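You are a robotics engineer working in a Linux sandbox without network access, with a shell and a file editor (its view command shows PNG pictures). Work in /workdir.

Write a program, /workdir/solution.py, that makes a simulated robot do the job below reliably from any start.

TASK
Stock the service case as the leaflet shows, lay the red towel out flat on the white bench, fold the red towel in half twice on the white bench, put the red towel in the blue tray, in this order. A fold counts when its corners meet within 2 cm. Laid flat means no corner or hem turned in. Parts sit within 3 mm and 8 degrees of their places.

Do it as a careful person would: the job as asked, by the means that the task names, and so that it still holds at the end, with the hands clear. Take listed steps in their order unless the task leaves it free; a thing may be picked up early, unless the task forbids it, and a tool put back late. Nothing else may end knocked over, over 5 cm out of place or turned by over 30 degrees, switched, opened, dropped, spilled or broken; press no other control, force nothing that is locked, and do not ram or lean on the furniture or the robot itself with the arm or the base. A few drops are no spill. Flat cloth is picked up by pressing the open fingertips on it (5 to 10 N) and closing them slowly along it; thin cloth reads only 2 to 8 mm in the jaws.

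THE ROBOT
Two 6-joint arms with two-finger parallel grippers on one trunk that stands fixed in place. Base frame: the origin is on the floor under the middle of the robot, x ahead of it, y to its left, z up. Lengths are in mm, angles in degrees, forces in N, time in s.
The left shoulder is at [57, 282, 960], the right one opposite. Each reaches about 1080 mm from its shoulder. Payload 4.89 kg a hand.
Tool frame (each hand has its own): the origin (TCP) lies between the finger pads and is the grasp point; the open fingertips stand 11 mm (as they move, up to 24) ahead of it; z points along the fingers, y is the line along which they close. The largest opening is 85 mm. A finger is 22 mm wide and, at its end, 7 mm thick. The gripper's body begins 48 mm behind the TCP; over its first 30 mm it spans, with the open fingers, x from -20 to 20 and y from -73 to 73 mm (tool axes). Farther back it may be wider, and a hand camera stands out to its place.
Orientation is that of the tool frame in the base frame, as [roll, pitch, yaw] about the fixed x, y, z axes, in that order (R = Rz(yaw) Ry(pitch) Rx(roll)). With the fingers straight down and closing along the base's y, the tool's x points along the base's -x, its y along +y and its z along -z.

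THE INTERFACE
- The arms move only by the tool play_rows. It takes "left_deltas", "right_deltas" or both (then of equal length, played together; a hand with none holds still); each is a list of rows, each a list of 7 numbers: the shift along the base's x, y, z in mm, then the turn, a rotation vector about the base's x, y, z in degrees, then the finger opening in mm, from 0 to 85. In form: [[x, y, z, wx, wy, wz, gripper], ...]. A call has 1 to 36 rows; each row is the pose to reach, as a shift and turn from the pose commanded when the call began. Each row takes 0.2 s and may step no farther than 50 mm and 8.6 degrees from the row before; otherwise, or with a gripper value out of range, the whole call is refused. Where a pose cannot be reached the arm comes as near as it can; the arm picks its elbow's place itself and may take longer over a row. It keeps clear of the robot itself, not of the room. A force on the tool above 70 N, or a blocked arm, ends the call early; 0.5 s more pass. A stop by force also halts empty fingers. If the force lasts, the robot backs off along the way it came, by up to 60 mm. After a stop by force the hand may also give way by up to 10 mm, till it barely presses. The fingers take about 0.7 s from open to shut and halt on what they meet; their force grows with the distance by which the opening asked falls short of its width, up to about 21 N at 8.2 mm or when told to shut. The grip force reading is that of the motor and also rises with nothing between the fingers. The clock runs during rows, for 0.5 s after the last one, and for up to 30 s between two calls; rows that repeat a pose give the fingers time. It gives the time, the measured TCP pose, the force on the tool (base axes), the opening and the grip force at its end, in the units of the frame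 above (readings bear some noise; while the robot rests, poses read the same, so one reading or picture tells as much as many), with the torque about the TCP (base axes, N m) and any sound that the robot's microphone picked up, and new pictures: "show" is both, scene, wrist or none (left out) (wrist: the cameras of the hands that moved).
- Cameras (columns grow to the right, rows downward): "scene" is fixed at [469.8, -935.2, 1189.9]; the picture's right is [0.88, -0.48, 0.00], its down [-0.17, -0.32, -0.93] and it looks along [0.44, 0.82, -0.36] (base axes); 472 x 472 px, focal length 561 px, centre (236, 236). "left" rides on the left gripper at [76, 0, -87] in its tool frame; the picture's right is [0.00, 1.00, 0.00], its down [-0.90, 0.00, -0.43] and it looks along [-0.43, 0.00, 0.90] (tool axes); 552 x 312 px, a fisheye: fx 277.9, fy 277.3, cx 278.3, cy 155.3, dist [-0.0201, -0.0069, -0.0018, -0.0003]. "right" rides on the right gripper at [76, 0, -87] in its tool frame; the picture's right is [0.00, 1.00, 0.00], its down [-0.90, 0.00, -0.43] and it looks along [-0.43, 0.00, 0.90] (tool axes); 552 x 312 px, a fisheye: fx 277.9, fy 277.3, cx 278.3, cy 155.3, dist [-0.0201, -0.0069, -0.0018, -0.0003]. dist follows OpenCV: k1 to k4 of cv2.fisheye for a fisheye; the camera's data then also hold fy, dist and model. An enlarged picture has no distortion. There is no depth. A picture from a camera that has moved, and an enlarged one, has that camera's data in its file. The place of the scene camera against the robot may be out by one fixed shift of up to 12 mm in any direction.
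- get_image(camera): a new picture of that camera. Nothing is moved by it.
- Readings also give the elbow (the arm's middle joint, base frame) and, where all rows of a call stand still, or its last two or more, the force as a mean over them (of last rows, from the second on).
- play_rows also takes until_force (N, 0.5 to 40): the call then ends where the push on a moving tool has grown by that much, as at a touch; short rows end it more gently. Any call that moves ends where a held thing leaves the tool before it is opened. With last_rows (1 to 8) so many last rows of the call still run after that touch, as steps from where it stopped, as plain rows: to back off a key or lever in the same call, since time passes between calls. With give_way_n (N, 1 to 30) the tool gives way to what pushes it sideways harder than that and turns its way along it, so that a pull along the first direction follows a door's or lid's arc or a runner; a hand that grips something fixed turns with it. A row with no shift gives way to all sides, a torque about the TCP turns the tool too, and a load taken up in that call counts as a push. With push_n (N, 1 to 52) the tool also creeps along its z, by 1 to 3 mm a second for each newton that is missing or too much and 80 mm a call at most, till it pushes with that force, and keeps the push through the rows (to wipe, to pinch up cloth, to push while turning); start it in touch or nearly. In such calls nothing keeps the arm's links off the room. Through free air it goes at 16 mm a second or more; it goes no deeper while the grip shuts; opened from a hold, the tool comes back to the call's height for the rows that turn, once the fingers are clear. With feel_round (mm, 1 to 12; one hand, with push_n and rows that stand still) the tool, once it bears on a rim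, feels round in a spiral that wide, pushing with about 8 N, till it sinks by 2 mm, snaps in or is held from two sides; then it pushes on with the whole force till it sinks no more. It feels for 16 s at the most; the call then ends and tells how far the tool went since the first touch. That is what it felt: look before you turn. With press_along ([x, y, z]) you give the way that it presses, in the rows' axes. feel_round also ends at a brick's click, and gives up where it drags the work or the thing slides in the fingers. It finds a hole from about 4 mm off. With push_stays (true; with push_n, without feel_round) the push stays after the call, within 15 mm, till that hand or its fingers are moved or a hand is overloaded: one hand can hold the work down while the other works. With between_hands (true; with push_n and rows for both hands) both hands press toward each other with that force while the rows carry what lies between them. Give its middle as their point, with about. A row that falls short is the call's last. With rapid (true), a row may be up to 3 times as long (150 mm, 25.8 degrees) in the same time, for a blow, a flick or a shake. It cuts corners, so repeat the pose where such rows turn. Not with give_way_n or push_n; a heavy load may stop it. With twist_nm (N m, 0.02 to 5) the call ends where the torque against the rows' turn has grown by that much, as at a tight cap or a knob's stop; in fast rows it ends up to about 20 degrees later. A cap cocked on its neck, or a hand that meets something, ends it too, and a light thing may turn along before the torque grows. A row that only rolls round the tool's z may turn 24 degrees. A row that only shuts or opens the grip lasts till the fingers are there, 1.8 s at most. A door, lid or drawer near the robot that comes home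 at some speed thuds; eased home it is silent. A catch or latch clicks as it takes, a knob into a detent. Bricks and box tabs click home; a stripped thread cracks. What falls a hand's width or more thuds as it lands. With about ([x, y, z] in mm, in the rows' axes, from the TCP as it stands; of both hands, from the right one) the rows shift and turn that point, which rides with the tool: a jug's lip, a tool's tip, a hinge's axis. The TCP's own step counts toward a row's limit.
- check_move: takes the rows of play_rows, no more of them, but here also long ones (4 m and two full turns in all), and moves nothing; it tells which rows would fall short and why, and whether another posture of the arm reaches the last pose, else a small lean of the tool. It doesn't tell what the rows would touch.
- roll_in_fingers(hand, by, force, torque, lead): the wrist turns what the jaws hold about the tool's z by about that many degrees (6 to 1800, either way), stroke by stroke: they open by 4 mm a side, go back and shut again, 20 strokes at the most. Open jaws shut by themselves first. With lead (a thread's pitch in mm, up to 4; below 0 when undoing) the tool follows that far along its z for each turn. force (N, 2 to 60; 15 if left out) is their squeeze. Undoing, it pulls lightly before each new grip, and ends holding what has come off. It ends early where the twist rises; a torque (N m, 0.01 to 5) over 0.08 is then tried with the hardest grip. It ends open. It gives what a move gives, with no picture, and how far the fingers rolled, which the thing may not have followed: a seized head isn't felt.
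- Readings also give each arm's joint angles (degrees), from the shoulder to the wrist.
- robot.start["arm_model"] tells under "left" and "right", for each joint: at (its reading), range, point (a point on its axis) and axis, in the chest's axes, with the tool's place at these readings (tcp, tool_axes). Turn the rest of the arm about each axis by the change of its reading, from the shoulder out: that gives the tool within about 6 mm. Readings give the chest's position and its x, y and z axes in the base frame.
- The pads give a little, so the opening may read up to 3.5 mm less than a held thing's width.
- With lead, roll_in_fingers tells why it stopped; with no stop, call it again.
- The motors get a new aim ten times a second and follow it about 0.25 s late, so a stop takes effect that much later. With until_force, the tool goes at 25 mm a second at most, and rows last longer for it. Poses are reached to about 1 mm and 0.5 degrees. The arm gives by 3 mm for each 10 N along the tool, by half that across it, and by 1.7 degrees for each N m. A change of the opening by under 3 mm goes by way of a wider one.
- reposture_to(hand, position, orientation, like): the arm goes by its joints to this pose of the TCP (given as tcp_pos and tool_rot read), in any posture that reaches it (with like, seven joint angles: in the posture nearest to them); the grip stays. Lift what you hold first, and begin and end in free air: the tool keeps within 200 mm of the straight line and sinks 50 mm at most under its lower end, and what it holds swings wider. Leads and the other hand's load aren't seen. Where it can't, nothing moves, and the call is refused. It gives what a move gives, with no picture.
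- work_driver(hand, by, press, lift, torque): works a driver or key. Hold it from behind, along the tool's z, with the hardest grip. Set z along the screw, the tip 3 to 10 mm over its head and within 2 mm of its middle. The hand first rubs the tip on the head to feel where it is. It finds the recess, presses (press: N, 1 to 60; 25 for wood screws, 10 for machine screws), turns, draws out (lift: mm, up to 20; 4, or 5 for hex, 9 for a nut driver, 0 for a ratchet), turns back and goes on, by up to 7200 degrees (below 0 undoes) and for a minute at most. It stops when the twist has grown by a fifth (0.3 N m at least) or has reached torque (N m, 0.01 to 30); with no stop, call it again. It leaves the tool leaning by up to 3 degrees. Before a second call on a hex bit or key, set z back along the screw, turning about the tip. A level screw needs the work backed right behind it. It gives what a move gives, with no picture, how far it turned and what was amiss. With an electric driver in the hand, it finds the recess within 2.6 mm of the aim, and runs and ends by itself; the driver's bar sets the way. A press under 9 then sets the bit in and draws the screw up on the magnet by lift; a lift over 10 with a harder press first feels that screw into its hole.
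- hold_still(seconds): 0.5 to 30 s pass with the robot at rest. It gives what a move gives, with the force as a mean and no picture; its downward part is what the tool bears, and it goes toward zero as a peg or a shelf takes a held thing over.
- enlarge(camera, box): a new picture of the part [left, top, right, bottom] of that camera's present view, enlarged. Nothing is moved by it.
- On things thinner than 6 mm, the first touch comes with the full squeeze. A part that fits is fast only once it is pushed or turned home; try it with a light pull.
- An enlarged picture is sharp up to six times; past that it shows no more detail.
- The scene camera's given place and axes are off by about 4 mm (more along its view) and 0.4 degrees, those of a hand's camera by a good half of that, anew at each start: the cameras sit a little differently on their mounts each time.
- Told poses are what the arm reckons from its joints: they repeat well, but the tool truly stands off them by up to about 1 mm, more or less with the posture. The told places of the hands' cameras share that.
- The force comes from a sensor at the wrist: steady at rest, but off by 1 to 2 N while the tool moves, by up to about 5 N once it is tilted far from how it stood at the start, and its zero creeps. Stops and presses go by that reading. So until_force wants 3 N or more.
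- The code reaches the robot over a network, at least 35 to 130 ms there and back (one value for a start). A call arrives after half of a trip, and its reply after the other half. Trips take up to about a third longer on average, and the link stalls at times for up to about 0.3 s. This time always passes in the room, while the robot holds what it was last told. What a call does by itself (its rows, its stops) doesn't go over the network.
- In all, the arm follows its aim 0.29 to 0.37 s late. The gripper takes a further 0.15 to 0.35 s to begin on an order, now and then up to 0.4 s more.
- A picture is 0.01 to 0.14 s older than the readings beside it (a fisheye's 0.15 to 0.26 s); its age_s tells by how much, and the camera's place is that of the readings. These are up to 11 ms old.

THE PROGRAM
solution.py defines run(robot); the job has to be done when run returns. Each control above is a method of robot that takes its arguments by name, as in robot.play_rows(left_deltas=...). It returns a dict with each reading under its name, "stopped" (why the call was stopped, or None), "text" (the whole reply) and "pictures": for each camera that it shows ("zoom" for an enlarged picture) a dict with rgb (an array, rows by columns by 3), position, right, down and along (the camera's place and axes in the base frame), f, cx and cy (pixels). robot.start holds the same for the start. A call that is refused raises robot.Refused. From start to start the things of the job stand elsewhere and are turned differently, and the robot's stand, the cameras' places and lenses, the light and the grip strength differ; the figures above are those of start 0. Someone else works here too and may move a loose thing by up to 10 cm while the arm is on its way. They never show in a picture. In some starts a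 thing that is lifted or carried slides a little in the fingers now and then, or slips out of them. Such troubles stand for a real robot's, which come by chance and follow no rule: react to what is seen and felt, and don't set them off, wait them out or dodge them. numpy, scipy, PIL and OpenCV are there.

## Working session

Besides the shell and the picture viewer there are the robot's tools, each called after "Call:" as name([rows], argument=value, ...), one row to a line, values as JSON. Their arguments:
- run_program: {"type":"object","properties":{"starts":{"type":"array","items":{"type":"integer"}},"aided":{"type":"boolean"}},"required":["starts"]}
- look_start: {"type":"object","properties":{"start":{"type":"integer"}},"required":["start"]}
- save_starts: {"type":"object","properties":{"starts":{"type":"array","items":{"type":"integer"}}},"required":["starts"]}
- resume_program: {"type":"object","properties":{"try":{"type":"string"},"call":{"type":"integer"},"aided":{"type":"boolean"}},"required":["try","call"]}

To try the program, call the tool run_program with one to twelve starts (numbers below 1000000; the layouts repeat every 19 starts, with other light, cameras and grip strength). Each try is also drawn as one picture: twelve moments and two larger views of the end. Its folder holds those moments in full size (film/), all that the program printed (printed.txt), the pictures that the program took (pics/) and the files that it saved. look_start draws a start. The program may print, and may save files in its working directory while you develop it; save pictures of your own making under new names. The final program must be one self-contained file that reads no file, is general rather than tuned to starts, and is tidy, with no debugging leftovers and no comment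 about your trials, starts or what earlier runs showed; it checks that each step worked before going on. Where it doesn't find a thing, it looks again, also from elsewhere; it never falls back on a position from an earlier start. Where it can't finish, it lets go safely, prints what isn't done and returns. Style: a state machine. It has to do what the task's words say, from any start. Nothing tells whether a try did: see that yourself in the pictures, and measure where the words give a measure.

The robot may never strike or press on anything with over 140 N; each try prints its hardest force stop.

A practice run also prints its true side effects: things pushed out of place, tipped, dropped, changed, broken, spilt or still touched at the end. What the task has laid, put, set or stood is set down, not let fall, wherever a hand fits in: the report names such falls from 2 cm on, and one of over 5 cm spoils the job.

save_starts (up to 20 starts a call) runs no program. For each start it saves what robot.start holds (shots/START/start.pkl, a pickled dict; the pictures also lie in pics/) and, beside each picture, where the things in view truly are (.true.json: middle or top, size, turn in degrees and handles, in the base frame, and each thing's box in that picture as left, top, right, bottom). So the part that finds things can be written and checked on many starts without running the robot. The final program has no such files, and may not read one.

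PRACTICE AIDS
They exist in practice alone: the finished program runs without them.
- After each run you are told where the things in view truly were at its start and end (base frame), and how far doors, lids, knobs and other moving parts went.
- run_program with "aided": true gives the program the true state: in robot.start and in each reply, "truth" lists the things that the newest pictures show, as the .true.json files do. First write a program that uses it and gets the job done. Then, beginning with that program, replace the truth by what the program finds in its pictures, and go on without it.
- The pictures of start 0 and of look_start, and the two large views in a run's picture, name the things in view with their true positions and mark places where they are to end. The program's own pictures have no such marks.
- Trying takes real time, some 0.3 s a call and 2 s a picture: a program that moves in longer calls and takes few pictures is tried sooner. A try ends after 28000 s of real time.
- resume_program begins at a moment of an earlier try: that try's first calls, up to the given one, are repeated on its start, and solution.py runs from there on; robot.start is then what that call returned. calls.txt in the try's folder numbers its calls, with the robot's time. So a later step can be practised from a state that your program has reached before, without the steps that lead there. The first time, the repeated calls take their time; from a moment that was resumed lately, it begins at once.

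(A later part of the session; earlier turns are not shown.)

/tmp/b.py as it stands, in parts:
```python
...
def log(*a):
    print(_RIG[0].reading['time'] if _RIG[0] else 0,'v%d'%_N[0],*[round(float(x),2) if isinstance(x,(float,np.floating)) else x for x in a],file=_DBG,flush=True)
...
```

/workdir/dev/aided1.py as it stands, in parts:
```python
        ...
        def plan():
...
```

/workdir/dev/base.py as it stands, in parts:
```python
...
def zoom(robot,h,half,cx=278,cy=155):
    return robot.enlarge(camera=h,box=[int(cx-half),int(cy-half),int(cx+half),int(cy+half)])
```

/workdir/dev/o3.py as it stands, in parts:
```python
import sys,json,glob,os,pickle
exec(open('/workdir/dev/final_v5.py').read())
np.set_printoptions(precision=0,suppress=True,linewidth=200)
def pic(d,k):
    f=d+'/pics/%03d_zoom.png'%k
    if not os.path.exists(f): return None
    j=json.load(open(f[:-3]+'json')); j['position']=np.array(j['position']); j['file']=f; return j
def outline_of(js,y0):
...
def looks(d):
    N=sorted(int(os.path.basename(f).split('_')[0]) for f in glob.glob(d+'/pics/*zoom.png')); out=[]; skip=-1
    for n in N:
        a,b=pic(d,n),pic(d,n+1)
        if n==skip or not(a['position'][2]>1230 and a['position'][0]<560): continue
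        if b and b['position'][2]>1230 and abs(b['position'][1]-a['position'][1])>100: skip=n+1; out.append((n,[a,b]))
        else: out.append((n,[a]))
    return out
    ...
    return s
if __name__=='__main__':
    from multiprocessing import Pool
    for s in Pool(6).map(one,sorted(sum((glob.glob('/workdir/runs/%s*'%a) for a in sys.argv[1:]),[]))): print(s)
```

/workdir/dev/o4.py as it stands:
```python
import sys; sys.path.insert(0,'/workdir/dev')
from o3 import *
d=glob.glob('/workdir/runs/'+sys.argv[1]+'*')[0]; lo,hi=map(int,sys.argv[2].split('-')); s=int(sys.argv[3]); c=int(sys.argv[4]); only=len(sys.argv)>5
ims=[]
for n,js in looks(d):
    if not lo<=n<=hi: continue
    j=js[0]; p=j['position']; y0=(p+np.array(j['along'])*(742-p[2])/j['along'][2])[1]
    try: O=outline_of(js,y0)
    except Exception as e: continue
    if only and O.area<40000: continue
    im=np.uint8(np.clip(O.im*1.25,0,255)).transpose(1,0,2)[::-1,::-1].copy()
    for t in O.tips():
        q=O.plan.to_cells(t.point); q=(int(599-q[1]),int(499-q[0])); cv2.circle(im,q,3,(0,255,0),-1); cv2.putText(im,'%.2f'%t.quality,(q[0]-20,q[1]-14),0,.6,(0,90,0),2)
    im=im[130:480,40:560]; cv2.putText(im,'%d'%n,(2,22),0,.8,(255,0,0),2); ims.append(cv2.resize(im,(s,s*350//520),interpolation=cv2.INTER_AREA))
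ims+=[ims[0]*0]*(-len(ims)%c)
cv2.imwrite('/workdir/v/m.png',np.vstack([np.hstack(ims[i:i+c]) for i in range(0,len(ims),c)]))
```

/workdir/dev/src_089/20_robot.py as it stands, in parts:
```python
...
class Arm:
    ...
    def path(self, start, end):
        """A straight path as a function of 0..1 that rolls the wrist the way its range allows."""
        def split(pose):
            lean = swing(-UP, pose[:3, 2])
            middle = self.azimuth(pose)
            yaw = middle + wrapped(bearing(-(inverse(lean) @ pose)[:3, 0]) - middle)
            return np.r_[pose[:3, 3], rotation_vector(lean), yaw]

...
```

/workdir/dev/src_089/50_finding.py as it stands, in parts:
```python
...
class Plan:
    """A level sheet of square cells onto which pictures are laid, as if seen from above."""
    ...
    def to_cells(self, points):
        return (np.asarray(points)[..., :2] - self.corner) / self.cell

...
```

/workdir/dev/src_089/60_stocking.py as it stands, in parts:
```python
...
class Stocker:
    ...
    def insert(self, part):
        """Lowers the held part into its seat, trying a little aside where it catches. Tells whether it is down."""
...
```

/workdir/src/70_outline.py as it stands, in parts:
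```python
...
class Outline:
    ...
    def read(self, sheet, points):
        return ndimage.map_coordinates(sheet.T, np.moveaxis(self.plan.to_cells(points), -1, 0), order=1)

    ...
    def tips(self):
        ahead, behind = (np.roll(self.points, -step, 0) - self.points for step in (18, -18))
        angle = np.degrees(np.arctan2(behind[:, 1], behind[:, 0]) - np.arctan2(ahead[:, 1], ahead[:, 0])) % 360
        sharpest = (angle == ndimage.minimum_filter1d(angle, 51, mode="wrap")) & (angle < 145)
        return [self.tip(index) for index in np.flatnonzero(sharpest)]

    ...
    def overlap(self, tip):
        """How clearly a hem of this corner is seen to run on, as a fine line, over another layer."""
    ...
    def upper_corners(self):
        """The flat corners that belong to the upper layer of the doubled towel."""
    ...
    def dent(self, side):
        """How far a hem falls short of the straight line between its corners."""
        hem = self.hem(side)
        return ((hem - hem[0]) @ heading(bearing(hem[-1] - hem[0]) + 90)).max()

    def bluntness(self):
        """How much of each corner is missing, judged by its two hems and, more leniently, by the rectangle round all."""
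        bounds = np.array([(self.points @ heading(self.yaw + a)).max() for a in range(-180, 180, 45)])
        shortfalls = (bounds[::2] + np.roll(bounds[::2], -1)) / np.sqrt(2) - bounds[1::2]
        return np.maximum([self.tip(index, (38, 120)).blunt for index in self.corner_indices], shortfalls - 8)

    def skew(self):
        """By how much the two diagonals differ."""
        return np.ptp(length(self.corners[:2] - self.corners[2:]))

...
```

View /workdir/v/m.png

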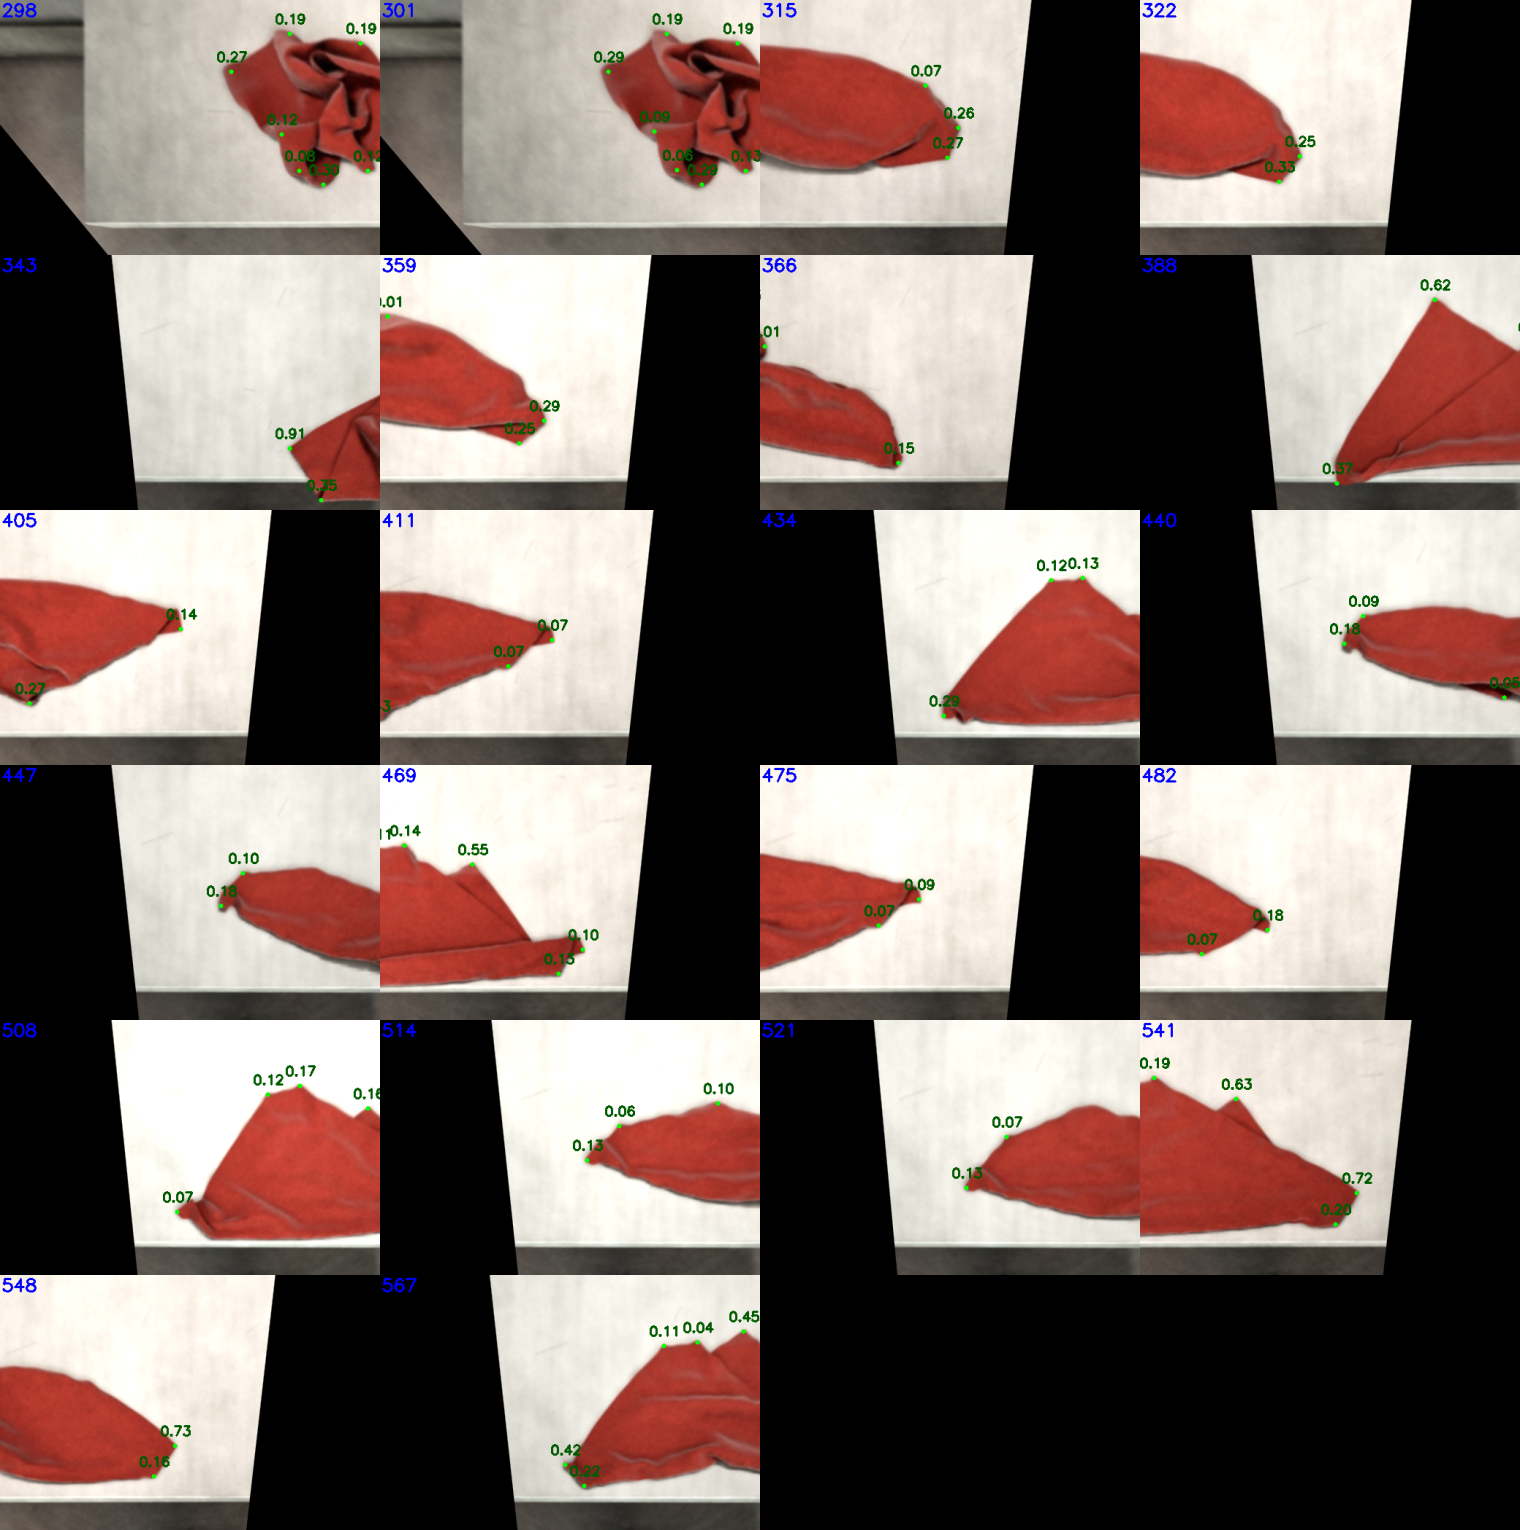

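```bash
cd /workdir; sed -n '343,364p' runs/090_start191/calls.txt | awk '{printf "%s:%s%s ",$1,$2,($4=="enlarge"?"E":"")}'; sed -i 's/y0=(p+np.array.*$/y0=p[1]-190 if p[1]>100 else p[1]+120/' dev/o4.py; python3 dev/o4.py 090_start191 380-1300 380 4 only
```

```text
343:565.3 344:567.6 345:569.1 346:572.0 347:572.2E 348:576.5 349:578.6 350:582.4 351:583.3 352:585.2 353:588.7 354:590.6 355:594.2 356:595.8 357:599.3 358:600.2 359:603.1 360:610.0 361:614.5 362:614.6E 363:618.4 364:620.3 
```

View /workdir/v/m.png

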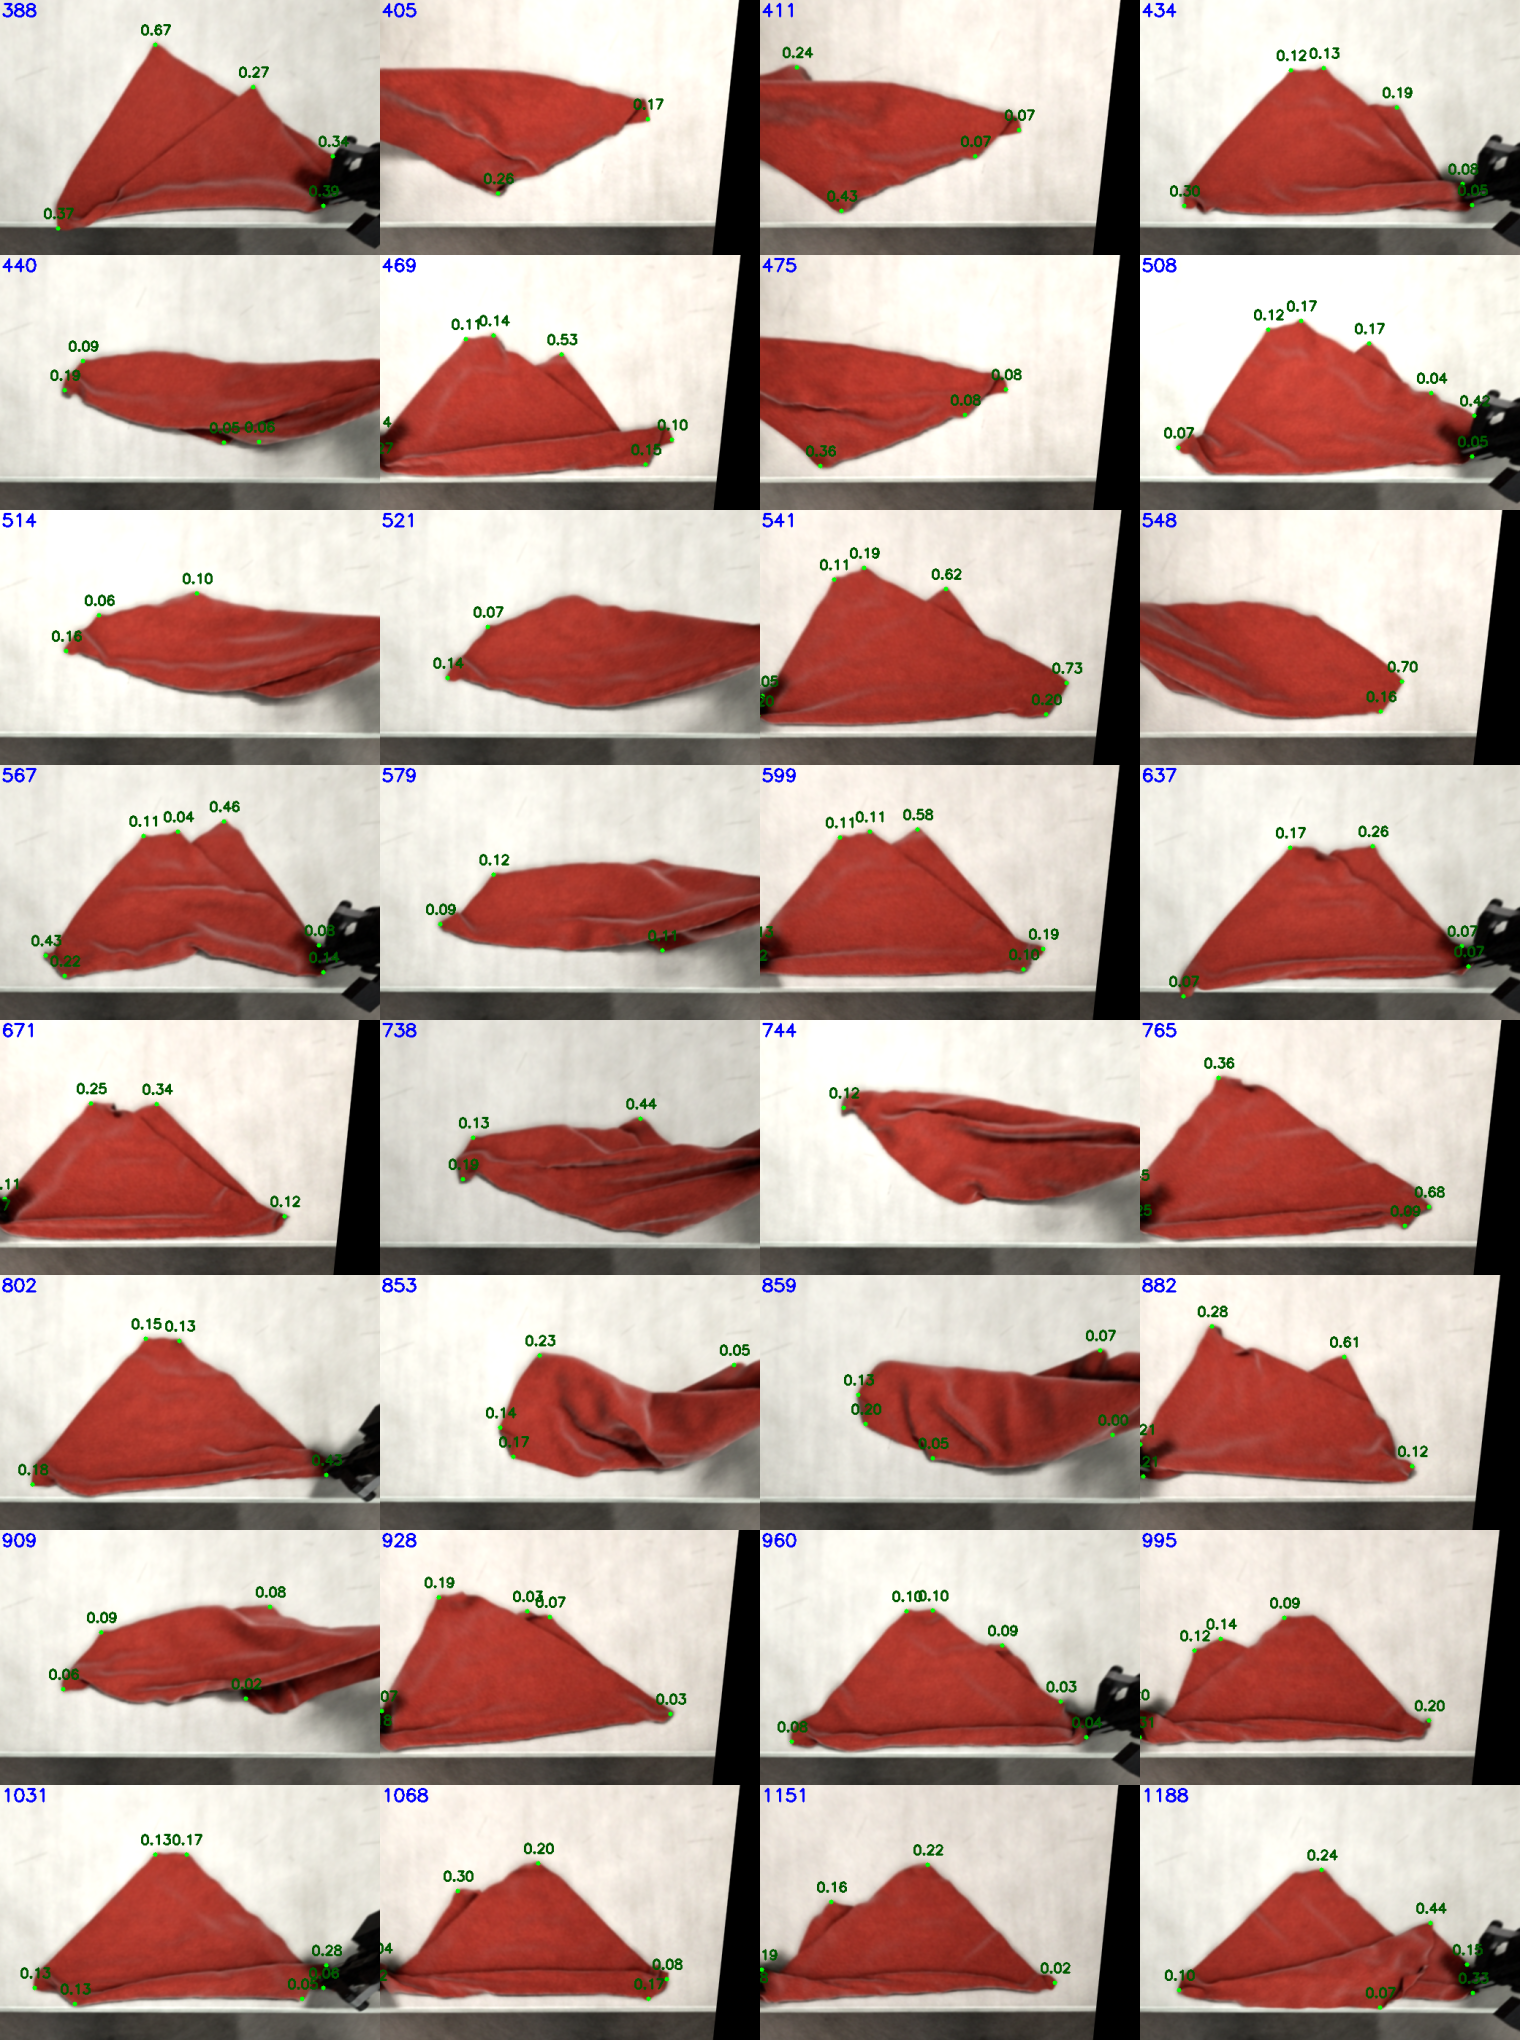

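```bash
cd /workdir; python3 - <<'E'
import sys; sys.path.insert(0,'dev')
from o3 import *
np.set_printoptions(precision=1)
d='/workdir/runs/090_start181'; ims=[]
for n,js in looks(d):
    if n<720 or len(js)<2: continue
    O=outline_of(js,js[0]['position'][1]-190)
    print(n,O.sides,O.bluntness(),np.array([O.dent(s) for s in range(4)]),round(O.skew(),1))
    im=np.uint8(np.clip(O.im*1.4,0,255)).transpose(1,0,2)[::-1,::-1]; q=O.plan.to_cells(O.middle); c=(599-q[1],499-q[0]); s=400 if O.area>40000 else 220
    ims.append(cv2.resize(cv2.getRectSubPix(np.ascontiguousarray(im),(s,s),c),(400,400),interpolation=cv2.INTER_CUBIC))
ims+=[ims[0]*0]*(-len(ims)%4)
cv2.imwrite('v/m.png',np.vstack([np.hstack(ims[i:i+4]) for i in range(0,len(ims),4)]))
E
```

```text
728 [343.9 291.4 348.  284.3] [4.7 4.8 3.6 6.1] [0. 0. 0. 0.] 4.3
736 [350.2 289.7 337.9 289.4] [ 2.   3.9  3.2 12.9] [0. 0. 0. 0.] 13.5
758 [172.3 294.5 171.7 291.6] [2.3 3.6 0.8 1.2] [0. 0. 0. 0.] 1.2
767 [293.4 171.8 292.2 167.5] [2.7 1.3 2.9 3.1] [0.1 0.  0.  0. ] 5.0
789 [149.  172.1 139.9 169. ] [4.4 3.7 2.3 6.8] [0.  0.  0.  0.6] 4.7
798 [149.1 172.4 145.4 170.6] [2.5 3.3 1.9 6.5] [0.  0.  0.  1.7] 3.6
812 [148.9 171.6 146.  171.3] [3.  3.9 1.1 7.1] [0.  0.  0.  2.1] 4.6
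```

View /workdir/v/m.png

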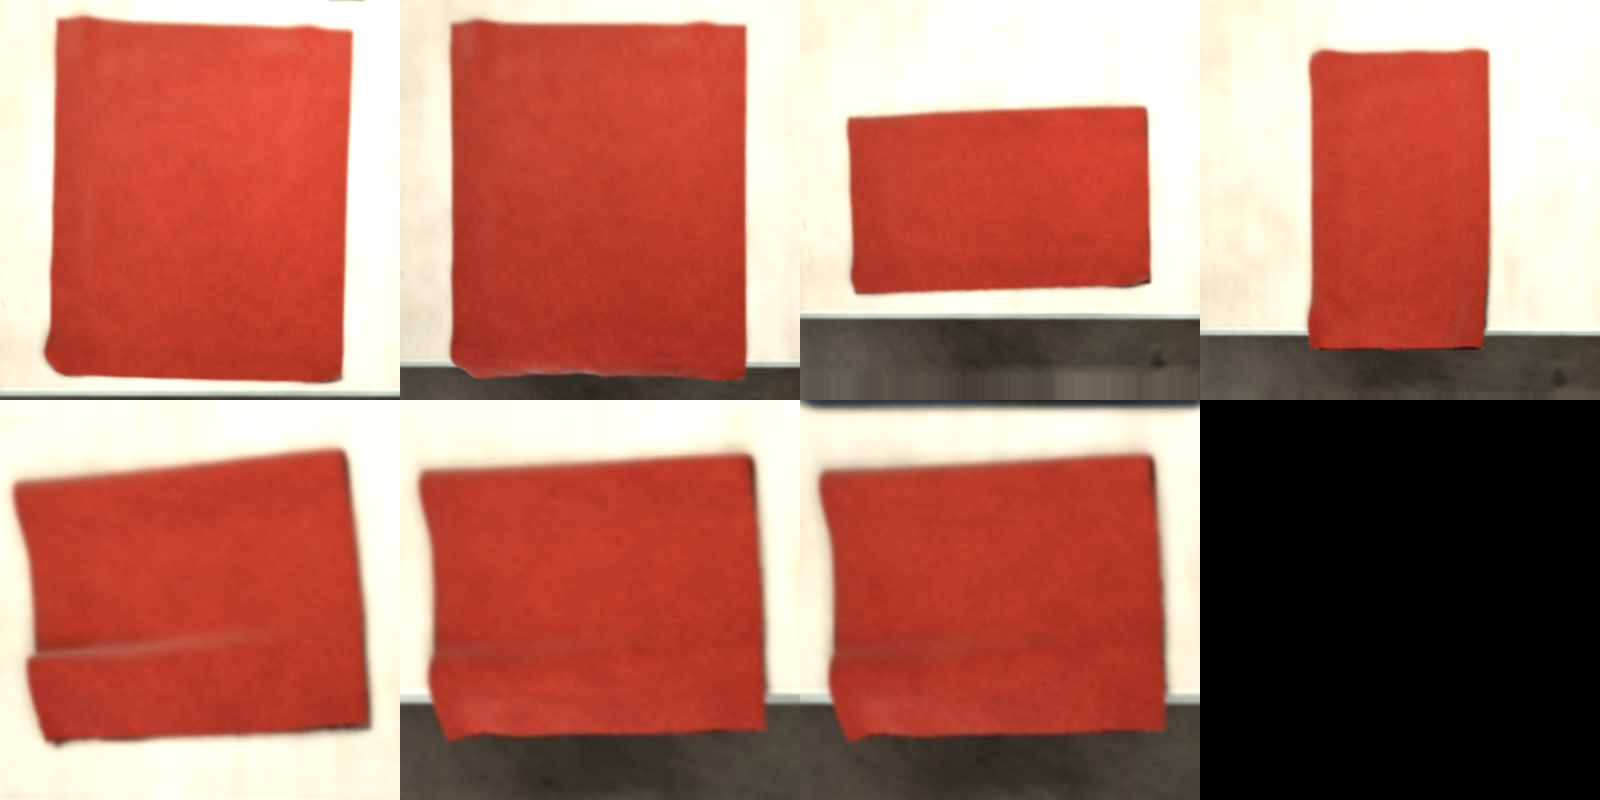

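```bash
cd /workdir; ls runs/090_start181/pics/*.png | tail -12 | xargs -n1 basename | tr '\n' ' '; ls runs/090_start181/film | tr '\n' ' '; python3 - <<'E'
import cv2,glob,numpy as np,os
ims=[]
for r in ('181','180','182','183','185','186','187','188'):
    F=sorted(glob.glob('/workdir/runs/090_start%s/pics/*zoom.png'%r),key=lambda f:int(os.path.basename(f).split('_')[0]))
    im=cv2.imread(F[-3]); m=(im[...,2]>1.7*im[...,1])&(im[...,2]>50); n,l,st,c=cv2.connectedComponentsWithStats(np.uint8(m)); k=1+st[1:,4].argmax(); s=int(max(st[k,2:4])*1.25)
    o=cv2.getRectSubPix(im,(s,s),tuple(c[k])).astype(float); o=np.uint8(np.clip(o*200/np.percentile(o[...,2],80),0,255)); o=cv2.resize(o,(400,400),interpolation=cv2.INTER_CUBIC); cv2.putText(o,r,(2,22),0,.8,(255,255,255),2); ims.append(o)
cv2.imwrite('/workdir/v/m.png',np.vstack([np.hstack(ims[i:i+4]) for i in range(0,len(ims),4)]))
E
```

```text
783_zoom.png 789_zoom.png 790_zoom.png 798_zoom.png 799_zoom.png 802_zoom.png 810_zoom.png 812_zoom.png 813_zoom.png 825_zoom.png 827_zoom.png 835_zoom.png 00_0s.png 01_66s.png 02_118s.png 03_174s.png 04_276s.png 05_381s.png 06_589s.png 07_815s.png 08_1016s.png 09_1191s.png 10_1471s.png 11_1676s.png 
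```

View /workdir/v/m.png

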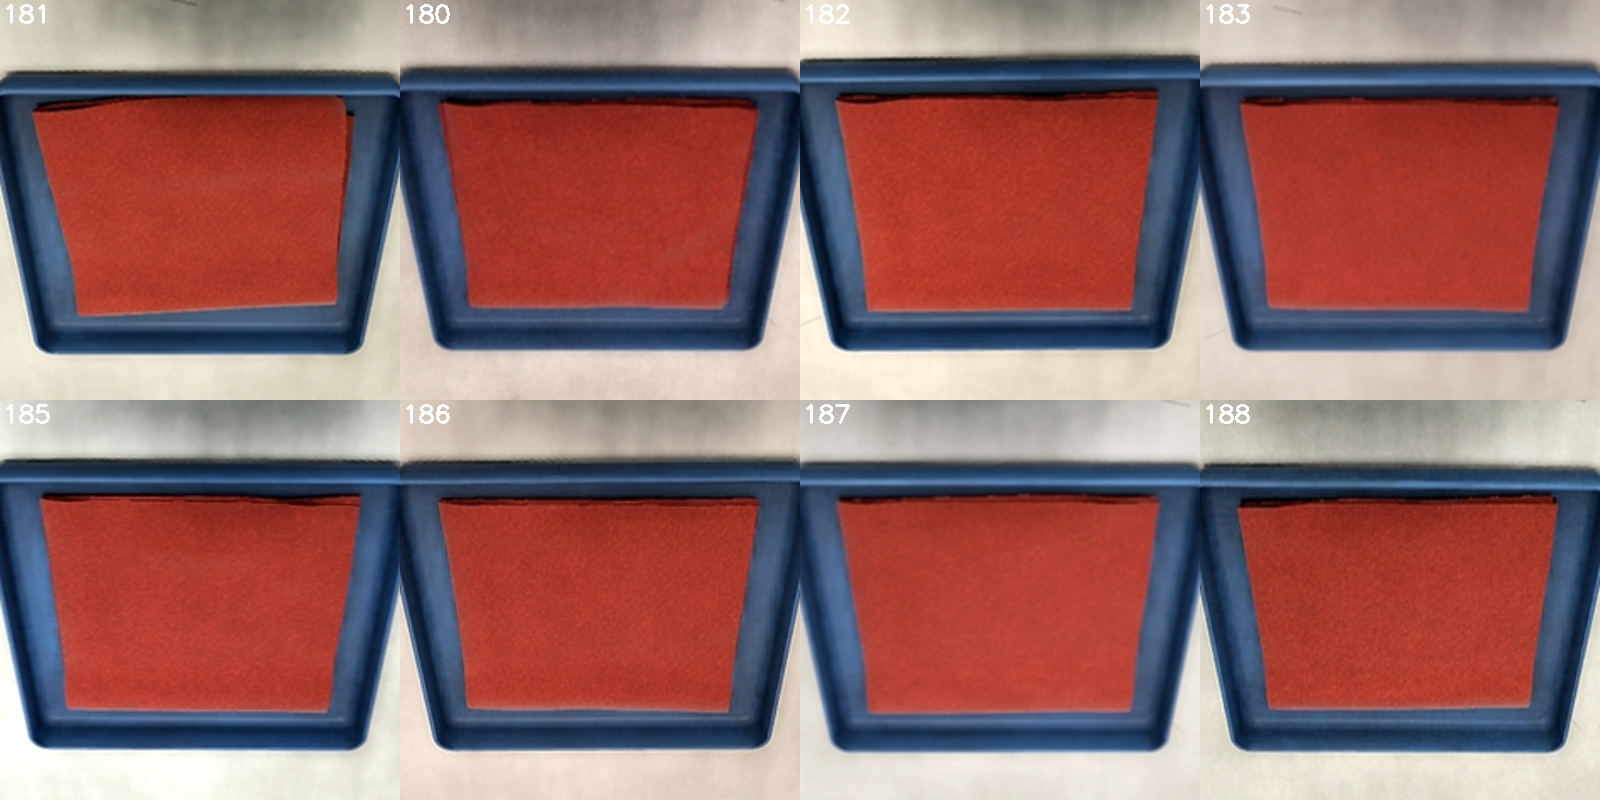

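```bash
cd /workdir; python3 - <<'E'
import sys; sys.path.insert(0,'dev')
from o3 import *
d='/workdir/runs/090_start181'; ims=[]; raw=[]
for n in range(769,789):
    j=pic(d,n)
    if not j: continue
    im=cv2.imread(j['file']); p=j['position']; c=p+np.array(j['along'])*(742-p[2])/j['along'][2]
    ray=np.array(j['along'])+np.array(j['right'])*(im.shape[1]/2-j['cx'])/j['f']+np.array(j['down'])*(im.shape[0]/2-j['cy'])/j['f']; c=p+ray*(742-p[2])/ray[2]
    plan=Plan(np.array([640,round(c[1],-1),742.]),60.,742.,.5); P=plan.points-p; z=P@j['along']
    o=cv2.remap(im,np.float32(P@j['right']/z*j['f']+j['cx']),np.float32(P@j['down']/z*j['f']+j['cy']),1).transpose(1,0,2)[::-1,::-1].copy()
    cv2.line(o,(0,120),(240,120),(0,255,0)); cv2.putText(o,'%d y%d'%(n,round(c[1],-1)),(2,16),0,.6,(255,0,0),2); ims.append(o); raw.append(cv2.resize(im,(240,240)))
cv2.imwrite('v/m.png',np.vstack([np.hstack(ims),np.hstack(raw)]))
E
```

```text
(no output)
```

View /workdir/v/m.png

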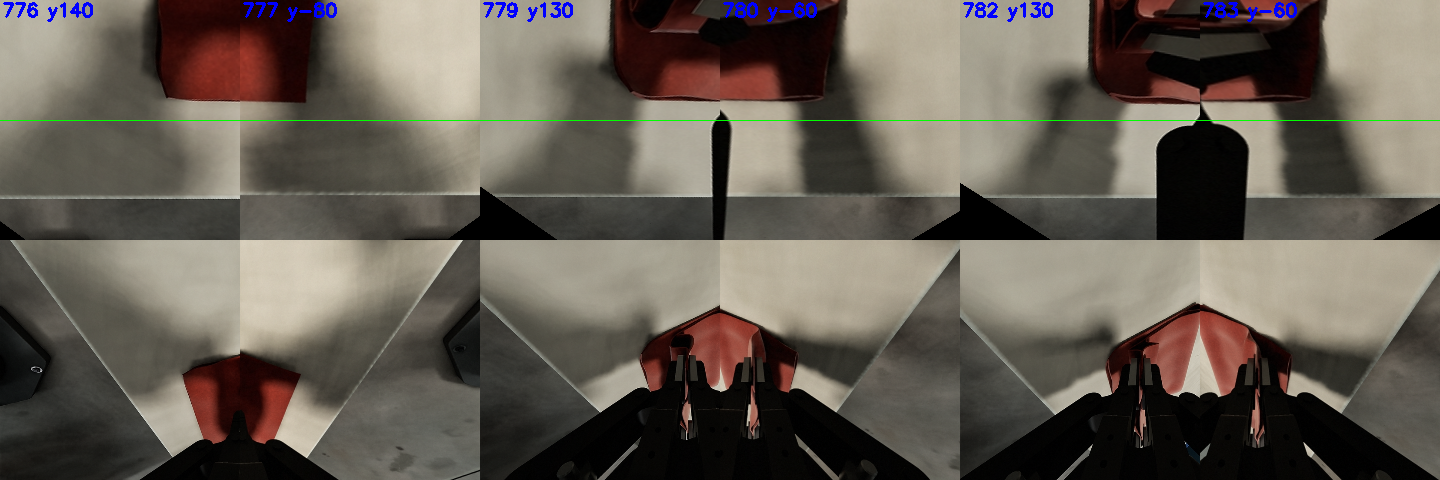

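```bash
cd /workdir; awk 'NR>=262&&NR<=392{ if($4=="enlarge") printf "E%s\n",$1; else printf "%.1f ",$2-t} {t=$2}' runs/090_start191/calls.txt; echo; python3 - <<'E'
import sys; sys.path.insert(0,'dev')
from o3 import *
np.set_printoptions(precision=1)
for d in sorted(glob.glob('/workdir/runs/08[68]*')+glob.glob('/workdir/runs/090*')):
    prev=0
    for n,js in looks(d):
        if len(js)<2: prev=0; continue
        try: O=outline_of(js,js[0]['position'][1]-190)
        except Exception: continue
        if 45000<prev<56000 and O.area<30000: print(d[-12:],n,O.sides,np.ptp(O.sides.reshape(2,2),axis=0),O.bluntness(),round(O.skew(),1))
        prev=O.area
E
```

```text
3.7 E263
5.1 E265
E266
1.6 E268
E269
3.7 5.1 2.1 3.7 1.0 2.9 4.3 2.1 6.7 3.7 E280
3.8 1.9 4.5 6.7 3.7 E286
4.0 2.1 3.7 1.0 1.9 3.7 1.3 1.3 1.3 1.3 1.4 2.0 1.5 3.0 0.9 4.5 6.7 3.4 E305
3.9 2.1 3.7 1.5 1.9 3.1 1.4 2.1 1.5 3.5 1.0 3.0 6.9 4.1 E320
3.7 1.9 5.0 6.7 3.7 E326
4.6 2.1 3.7 0.9 2.1 3.7 1.3 1.4 1.3 1.3 1.3 1.3 1.3 1.4 1.3 7.9 1.3 2.3 1.5 2.9 E347
4.3 2.1 3.8 0.9 1.9 3.5 1.9 3.6 1.6 3.5 0.9 2.9 6.9 4.5 E362
3.8 1.9 4.9 6.7 3.7 E368
3.7 2.1 3.7 0.9 1.9 3.8 1.3 1.3 1.3 1.3 1.3 1.3 1.4 1.3 1.3 7.9 1.3 2.1 1.5 2.9 E389
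2.8 2.9 4.9 
088_start171 502 [145.5 174.7 148.2 176.3] [2.7 1.6] [1.8 3.8 2.9 1.7] 0.9
088_start172 531 [145.1 173.4 143.7 173.9] [1.4 0.5] [1.1 2.9 2.4 2.9] 2.2
088_start173 551 [140.6 171.1 144.7 172. ] [4.1 0.9] [4.9 2.8 2.1 0.7] 5.2
088_start174 495 [143.6 172.9 146.4 175.4] [2.8 2.5] [2.8 2.5 2.  2.5] 1.5
088_start175 450 [140.9 177.1 137.4 174.7] [3.5 2.3] [2.9 0.8 3.2 3.3] 1.0
088_start176 1281 [141.4 172.8 136.9 171.1] [4.4 1.7] [4.1 1.1 6.7 4.4] 2.3
088_start177 520 [146.2 170.7 150.7 172.2] [4.5 1.5] [1.5 3.6 2.2 3.7] 1.1
088_start178 524 [145.1 172.7 144.9 175.6] [0.2 2.8] [2.4 3.  1.9 0.3] 1.5
088_start179 530 [143.9 170.8 146.9 172.8] [3.1 2. ] [0.3 3.8 1.6 1.5] 1.3
088_start189 523 [146.3 171.3 140.1 170.4] [6.2 0.9] [2.1 3.2 4.6 2.3] 0.4
088_start189 914 [145.8 169.2 144.1 168.3] [1.7 1. ] [3.4 3.2 4.  1.8] 2.1
090_start180 568 [145.  166.8 145.6 170. ] [0.6 3.2] [3.2 2.9 3.2 4.2] 3.7
090_start181 789 [149.  172.1 139.9 169. ] [9.2 3.1] [4.4 3.7 2.3 6.8] 4.7
090_start182 493 [148.4 166.7 148.6 168.8] [0.2 2.1] [2.3 3.4 3.8 0.9] 0.8
090_start183 445 [143.4 166.4 146.3 168.9] [2.9 2.5] [3.3 2.1 3.5 1.5] 1.8
090_start184 539 [139.9 168.3 149.  167.3] [9.2 1. ] [2.1 3.9 1.4 4.8] 2.2
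090_start184 860 [141.9 167.8 143.9 171.1] [2.  3.4] [2.5 3.3 3.5 4.1] 2.6
090_start185 499 [141.8 169.9 143.4 172.3] [1.5 2.4] [1.3 3.8 1.8 0.7] 2.3
090_start186 453 [143.3 173.  144.7 175. ] [1.3 2.1] [2.  2.  3.3 1.5] 1.3
090_start187 504 [146.8 170.5 145.7 173. ] [1.1 2.6] [1.7 3.6 3.2 3.1] 1.8
090_start188 498 [144.6 166.8 146.7 169.6] [2.1 2.7] [3.9 3.6 2.2 2.2] 1.1
090_start195 586 [143.2 175.6 146.5 173.8] [3.3 1.9] [2.6 0.5 1.3 2.5] 2.6
090_start208 519 [143.9 173.6 148.4 175.1] [4.5 1.5] [2.4 3.6 2.7 3.2] 1.4
```

```bash
cd /workdir; python3 - <<'E'
import glob,re,collections
C=collections.Counter()
for f in sorted(glob.glob('runs/0[678]*/log.txt')):
    if int(f[5:8])<64: continue
    B=re.split(r'\n(?=\S+ v\d+ STATE)',open(f).read())
    for a,b in zip(B,B[1:]):
        if 'STATE take_next_corner' in a:
            nxt=b.split()[3]; p=re.findall(r'pull (\S+) (\S+)',a); k=(nxt,'pinched' in a); C[k]+=1
            if nxt!='open_towel': print(f[5:17],a.split()[1],nxt[:8],p[:1],p[-1:],re.findall(r'overlaps (.*)',a)[0],re.sub(r'array|[ ]','',re.findall(r'free (.*)',a)[0]))
print(C)
E
```

```text
068_start66/ v179 take_far [] [] [2.5] [(([851,55]),182,0.87,[76,65])]0
068_start66/ v182 take_far [] [] [1.1] [(([845,45]),180,0.44,[84,87])]0
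068_start69/ v126 take_far [] [] [1.7] [(([790,-1]),157,0.11,[38,100]),(([811,57]),182,0.85,[100,53])]0
068_start70/ v123 take_far [] [] [2.5] [(([859,41]),174,0.64,[61,60])]0
068_start70/ v126 take_far [] [] [0.] [(([844,69]),178,0.71,[97,84])]0
068_start70/ v128 take_far [] [] [1.9] [(([819,25]),170,0.5,[60,63])]0
068_start71/ v219 take_far [] [] [1.4] [(([851,42]),180,0.37,[64,100])]0
071_start75/ v166 take_far [('262.59', '0.45')] [('322.59', '6.9')] [1.1] [(([872,165]),173,0.9,[100,100])]1
071_start75/ v179 take_far [('266.89', '0.5')] [('326.89', '2.8')] [2.2 5.5] [(([832,152]),155,0.33,[43,85]),(([838,259]),185,0.82,[100,57])]1
071_start75/ v188 take_far [] [] [2.3 1.1] [(([822,172]),155,0.18,[41,100]),(([850,244]),180,0.46,[100,67])]0
071_start75/ v191 take_far [] [] [1.5 2.6] [(([833,180]),176,0.35,[94,48]),(([805,286]),192,0.74,[100,43])]0
071_start75/ v194 take_far [] [] [1.1 2.1] [(([816,166]),160,0.43,[54,100]),(([794,279]),187,0.42,[100,47])]0
071_start81/ v126 take_far [] [] [1.9] [(([788,38]),185,0.7,[84,98])]0
071_start83/ v126 take_far [('286.01', '0.3')] [('336.01', '1.2')] [8. 3.] [(([821,-52]),163,0.91,[84,100]),(([831,78]),187,0.91,[100,80])]1
075_start84/ v152 take_far [] [] [23.1  1.6] [(([722,-95]),161,0.74,[73,50]),(([757,130]),187,0.8,[100,100])]1
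075_start84/ v157 take_far [] [] [1.6] [(([855,19]),179,0.39,[47,100]),(([799,102]),222,0.05,[60,100])]0Traceback (most recent call last):
  File "<stdin>", line 9, in <module>
IndexError: list index out of range
```

```bash
cd /workdir; python3 - <<'E'
import glob,re,collections
C=collections.Counter(); S=[]; D=[]
for f in sorted(glob.glob('runs/0[678]*/log.txt')):
    if int(f[5:8])<64: continue
    B=re.split(r'\n(?=\S+ v\d+ STATE)',open(f).read())
    for a,b in zip(B,B[1:]):
        p=re.findall(r'pull (\S+) (\S+)',a)
        if 'STATE take_far_corner' in a and p: D.append(int(float(p[-1][0])-5))
        if 'STATE take_next_corner' in a:
            nxt=b.split()[3];  k=(nxt,'pinched' in a); C[k]+=1
            if p: S.append(int(float(p[-1][0])-5))
            if nxt!='open_towel' and f>'runs/075_start85': print(f[5:17],a.split()[1],nxt[:8],p[:1],p[-1:],re.findall(r'overlaps (.*)',a),re.sub(r'array|[ ]','',''.join(re.findall(r'free (.*)',a))))
print(C); print(sorted(S)); print(sorted(D))
E
```

```text
087_start113 v126 regain_t [] [] [] 
087_start116 v129 take_far [('271.74', '0.25')] [('321.74', '7.0')] ['[6.1]'] [(([849,-1]),176,0.86,[66,100]),(([821,57]),215,0.06,[100,46])]1
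Counter({('open_towel', True): 65, ('take_far_corner', False): 13, ('take_far_corner', True): 4, ('regain_towel', False): 1})
[177, 185, 185, 185, 185, 195, 195, 195, 197, 197, 198, 205, 205, 205, 205, 205, 205, 206, 206, 206, 206, 206, 207, 207, 207, 207, 208, 209, 215, 215, 223, 228, 229, 229, 230, 234, 235, 237, 237, 237, 239, 240, 241, 242, 257, 258, 258, 259, 259, 259, 261, 262, 268, 274, 276, 282, 289, 289, 292, 295, 297, 300, 300, 304, 310, 316, 317, 321, 331]
[225, 245, 270, 275, 286, 288, 290, 294, 297, 297, 297, 298, 298, 300, 301, 307, 311, 312, 314, 314, 318, 319, 319, 321, 324, 327, 328, 331, 331, 332, 332, 335, 338, 339, 344, 344, 349, 352, 355, 355, 356, 357, 357, 360, 360, 361, 361, 361, 363, 365, 366, 368, 368, 369, 370, 373, 373, 373, 373, 374, 374, 374, 375, 377, 377, 378, 379, 379, 379, 379, 379, 380, 380, 380, 380, 380, 381, 381, 381, 381, 381, 382, 382, 382, 382, 382, 382, 382, 382, 382, 382, 382, 382, 382, 382, 382, 383, 383, 383, 384, 384, 384, 384, 384, 384, 385, 385, 385, 385, 385, 386, 386, 386, 387, 387, 387, 388, 388, 388, 388, 388, 388, 389, 389]
```

```bash
cd /workdir; cat > dev/o5.py <<'E'
import sys; sys.path.insert(0,'/workdir/dev')
from o3 import *
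def job(d):
    T=[l.split() for l in open(d+'/calls.txt') if l[0].isdigit()]; E=[i for i,l in enumerate(T) if l[3]=='enlarge']
    N=sorted(int(os.path.basename(f).split('_')[0]) for f in glob.glob(d+'/pics/*zoom.png')); call=dict(zip(N,E)); L=looks(d); ims=[]
    for k,(n,js) in enumerate(L[:-1]):
        i=call[n]; dur=[float(T[m][1])-float(T[m-1][1]) for m in range(i-6,i)]
        if len(js)>1 or not (7.3<dur[1]<9.5 and dur[2]<2.5): continue
        p=js[0]['position']; O=outline_of(js,p[1]-190 if p[1]>100 else p[1]+120)
        im=np.uint8(np.clip(O.im*190/np.median(O.im[...,2][O.depth>5]),0,255)).transpose(1,0,2)[::-1,::-1].copy(); up=[tuple(t.point) for t in O.upper_corners()]
        for m,t in enumerate(t for t in O.tips() if t.point[0]>O.points[:,0].max()-80):
            q=O.plan.to_cells(t.point); q=(int(599-q[1]),int(499-q[0])); cv2.circle(im,q,8 if tuple(t.point) in up else 3,(0,255,0),-1)
            cv2.putText(im,'%.2f %d %d o%.1f'%(t.quality,t.runs[-1],t.runs[1],O.overlap(t)*100),(150,400+26*m),0,.9,(255,255,255),2)
        nxt=L[k+1]; res='OPEN %d'%(outline_of(nxt[1],nxt[1][0]['position'][1]-190).area/1000) if len(nxt[1])>1 else 'pinched' if nxt[0]-n>10 else 'skip'
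        im=im[130:480,40:560]; cv2.putText(im,'%s %d %s'%(d[-3:],n,res),(2,26),0,1,(255,0,0),2); ims.append(cv2.resize(im,(260,175),interpolation=cv2.INTER_AREA))
    return ims
if __name__=='__main__':
    from multiprocessing import Pool
    ims=sum(Pool(2).map(job,sorted(sum((glob.glob('/workdir/runs/%s*'%a) for a in sys.argv[1:]),[]))),[]); c=7; print(len(ims))
    ims+=[ims[0]*0]*(-len(ims)%c)
    cv2.imwrite('/workdir/v/m.png',np.vstack([np.hstack(ims[i:i+c]) for i in range(0,len(ims),c)]))
E
python3 dev/o5.py 088 090
```

```text
48
```

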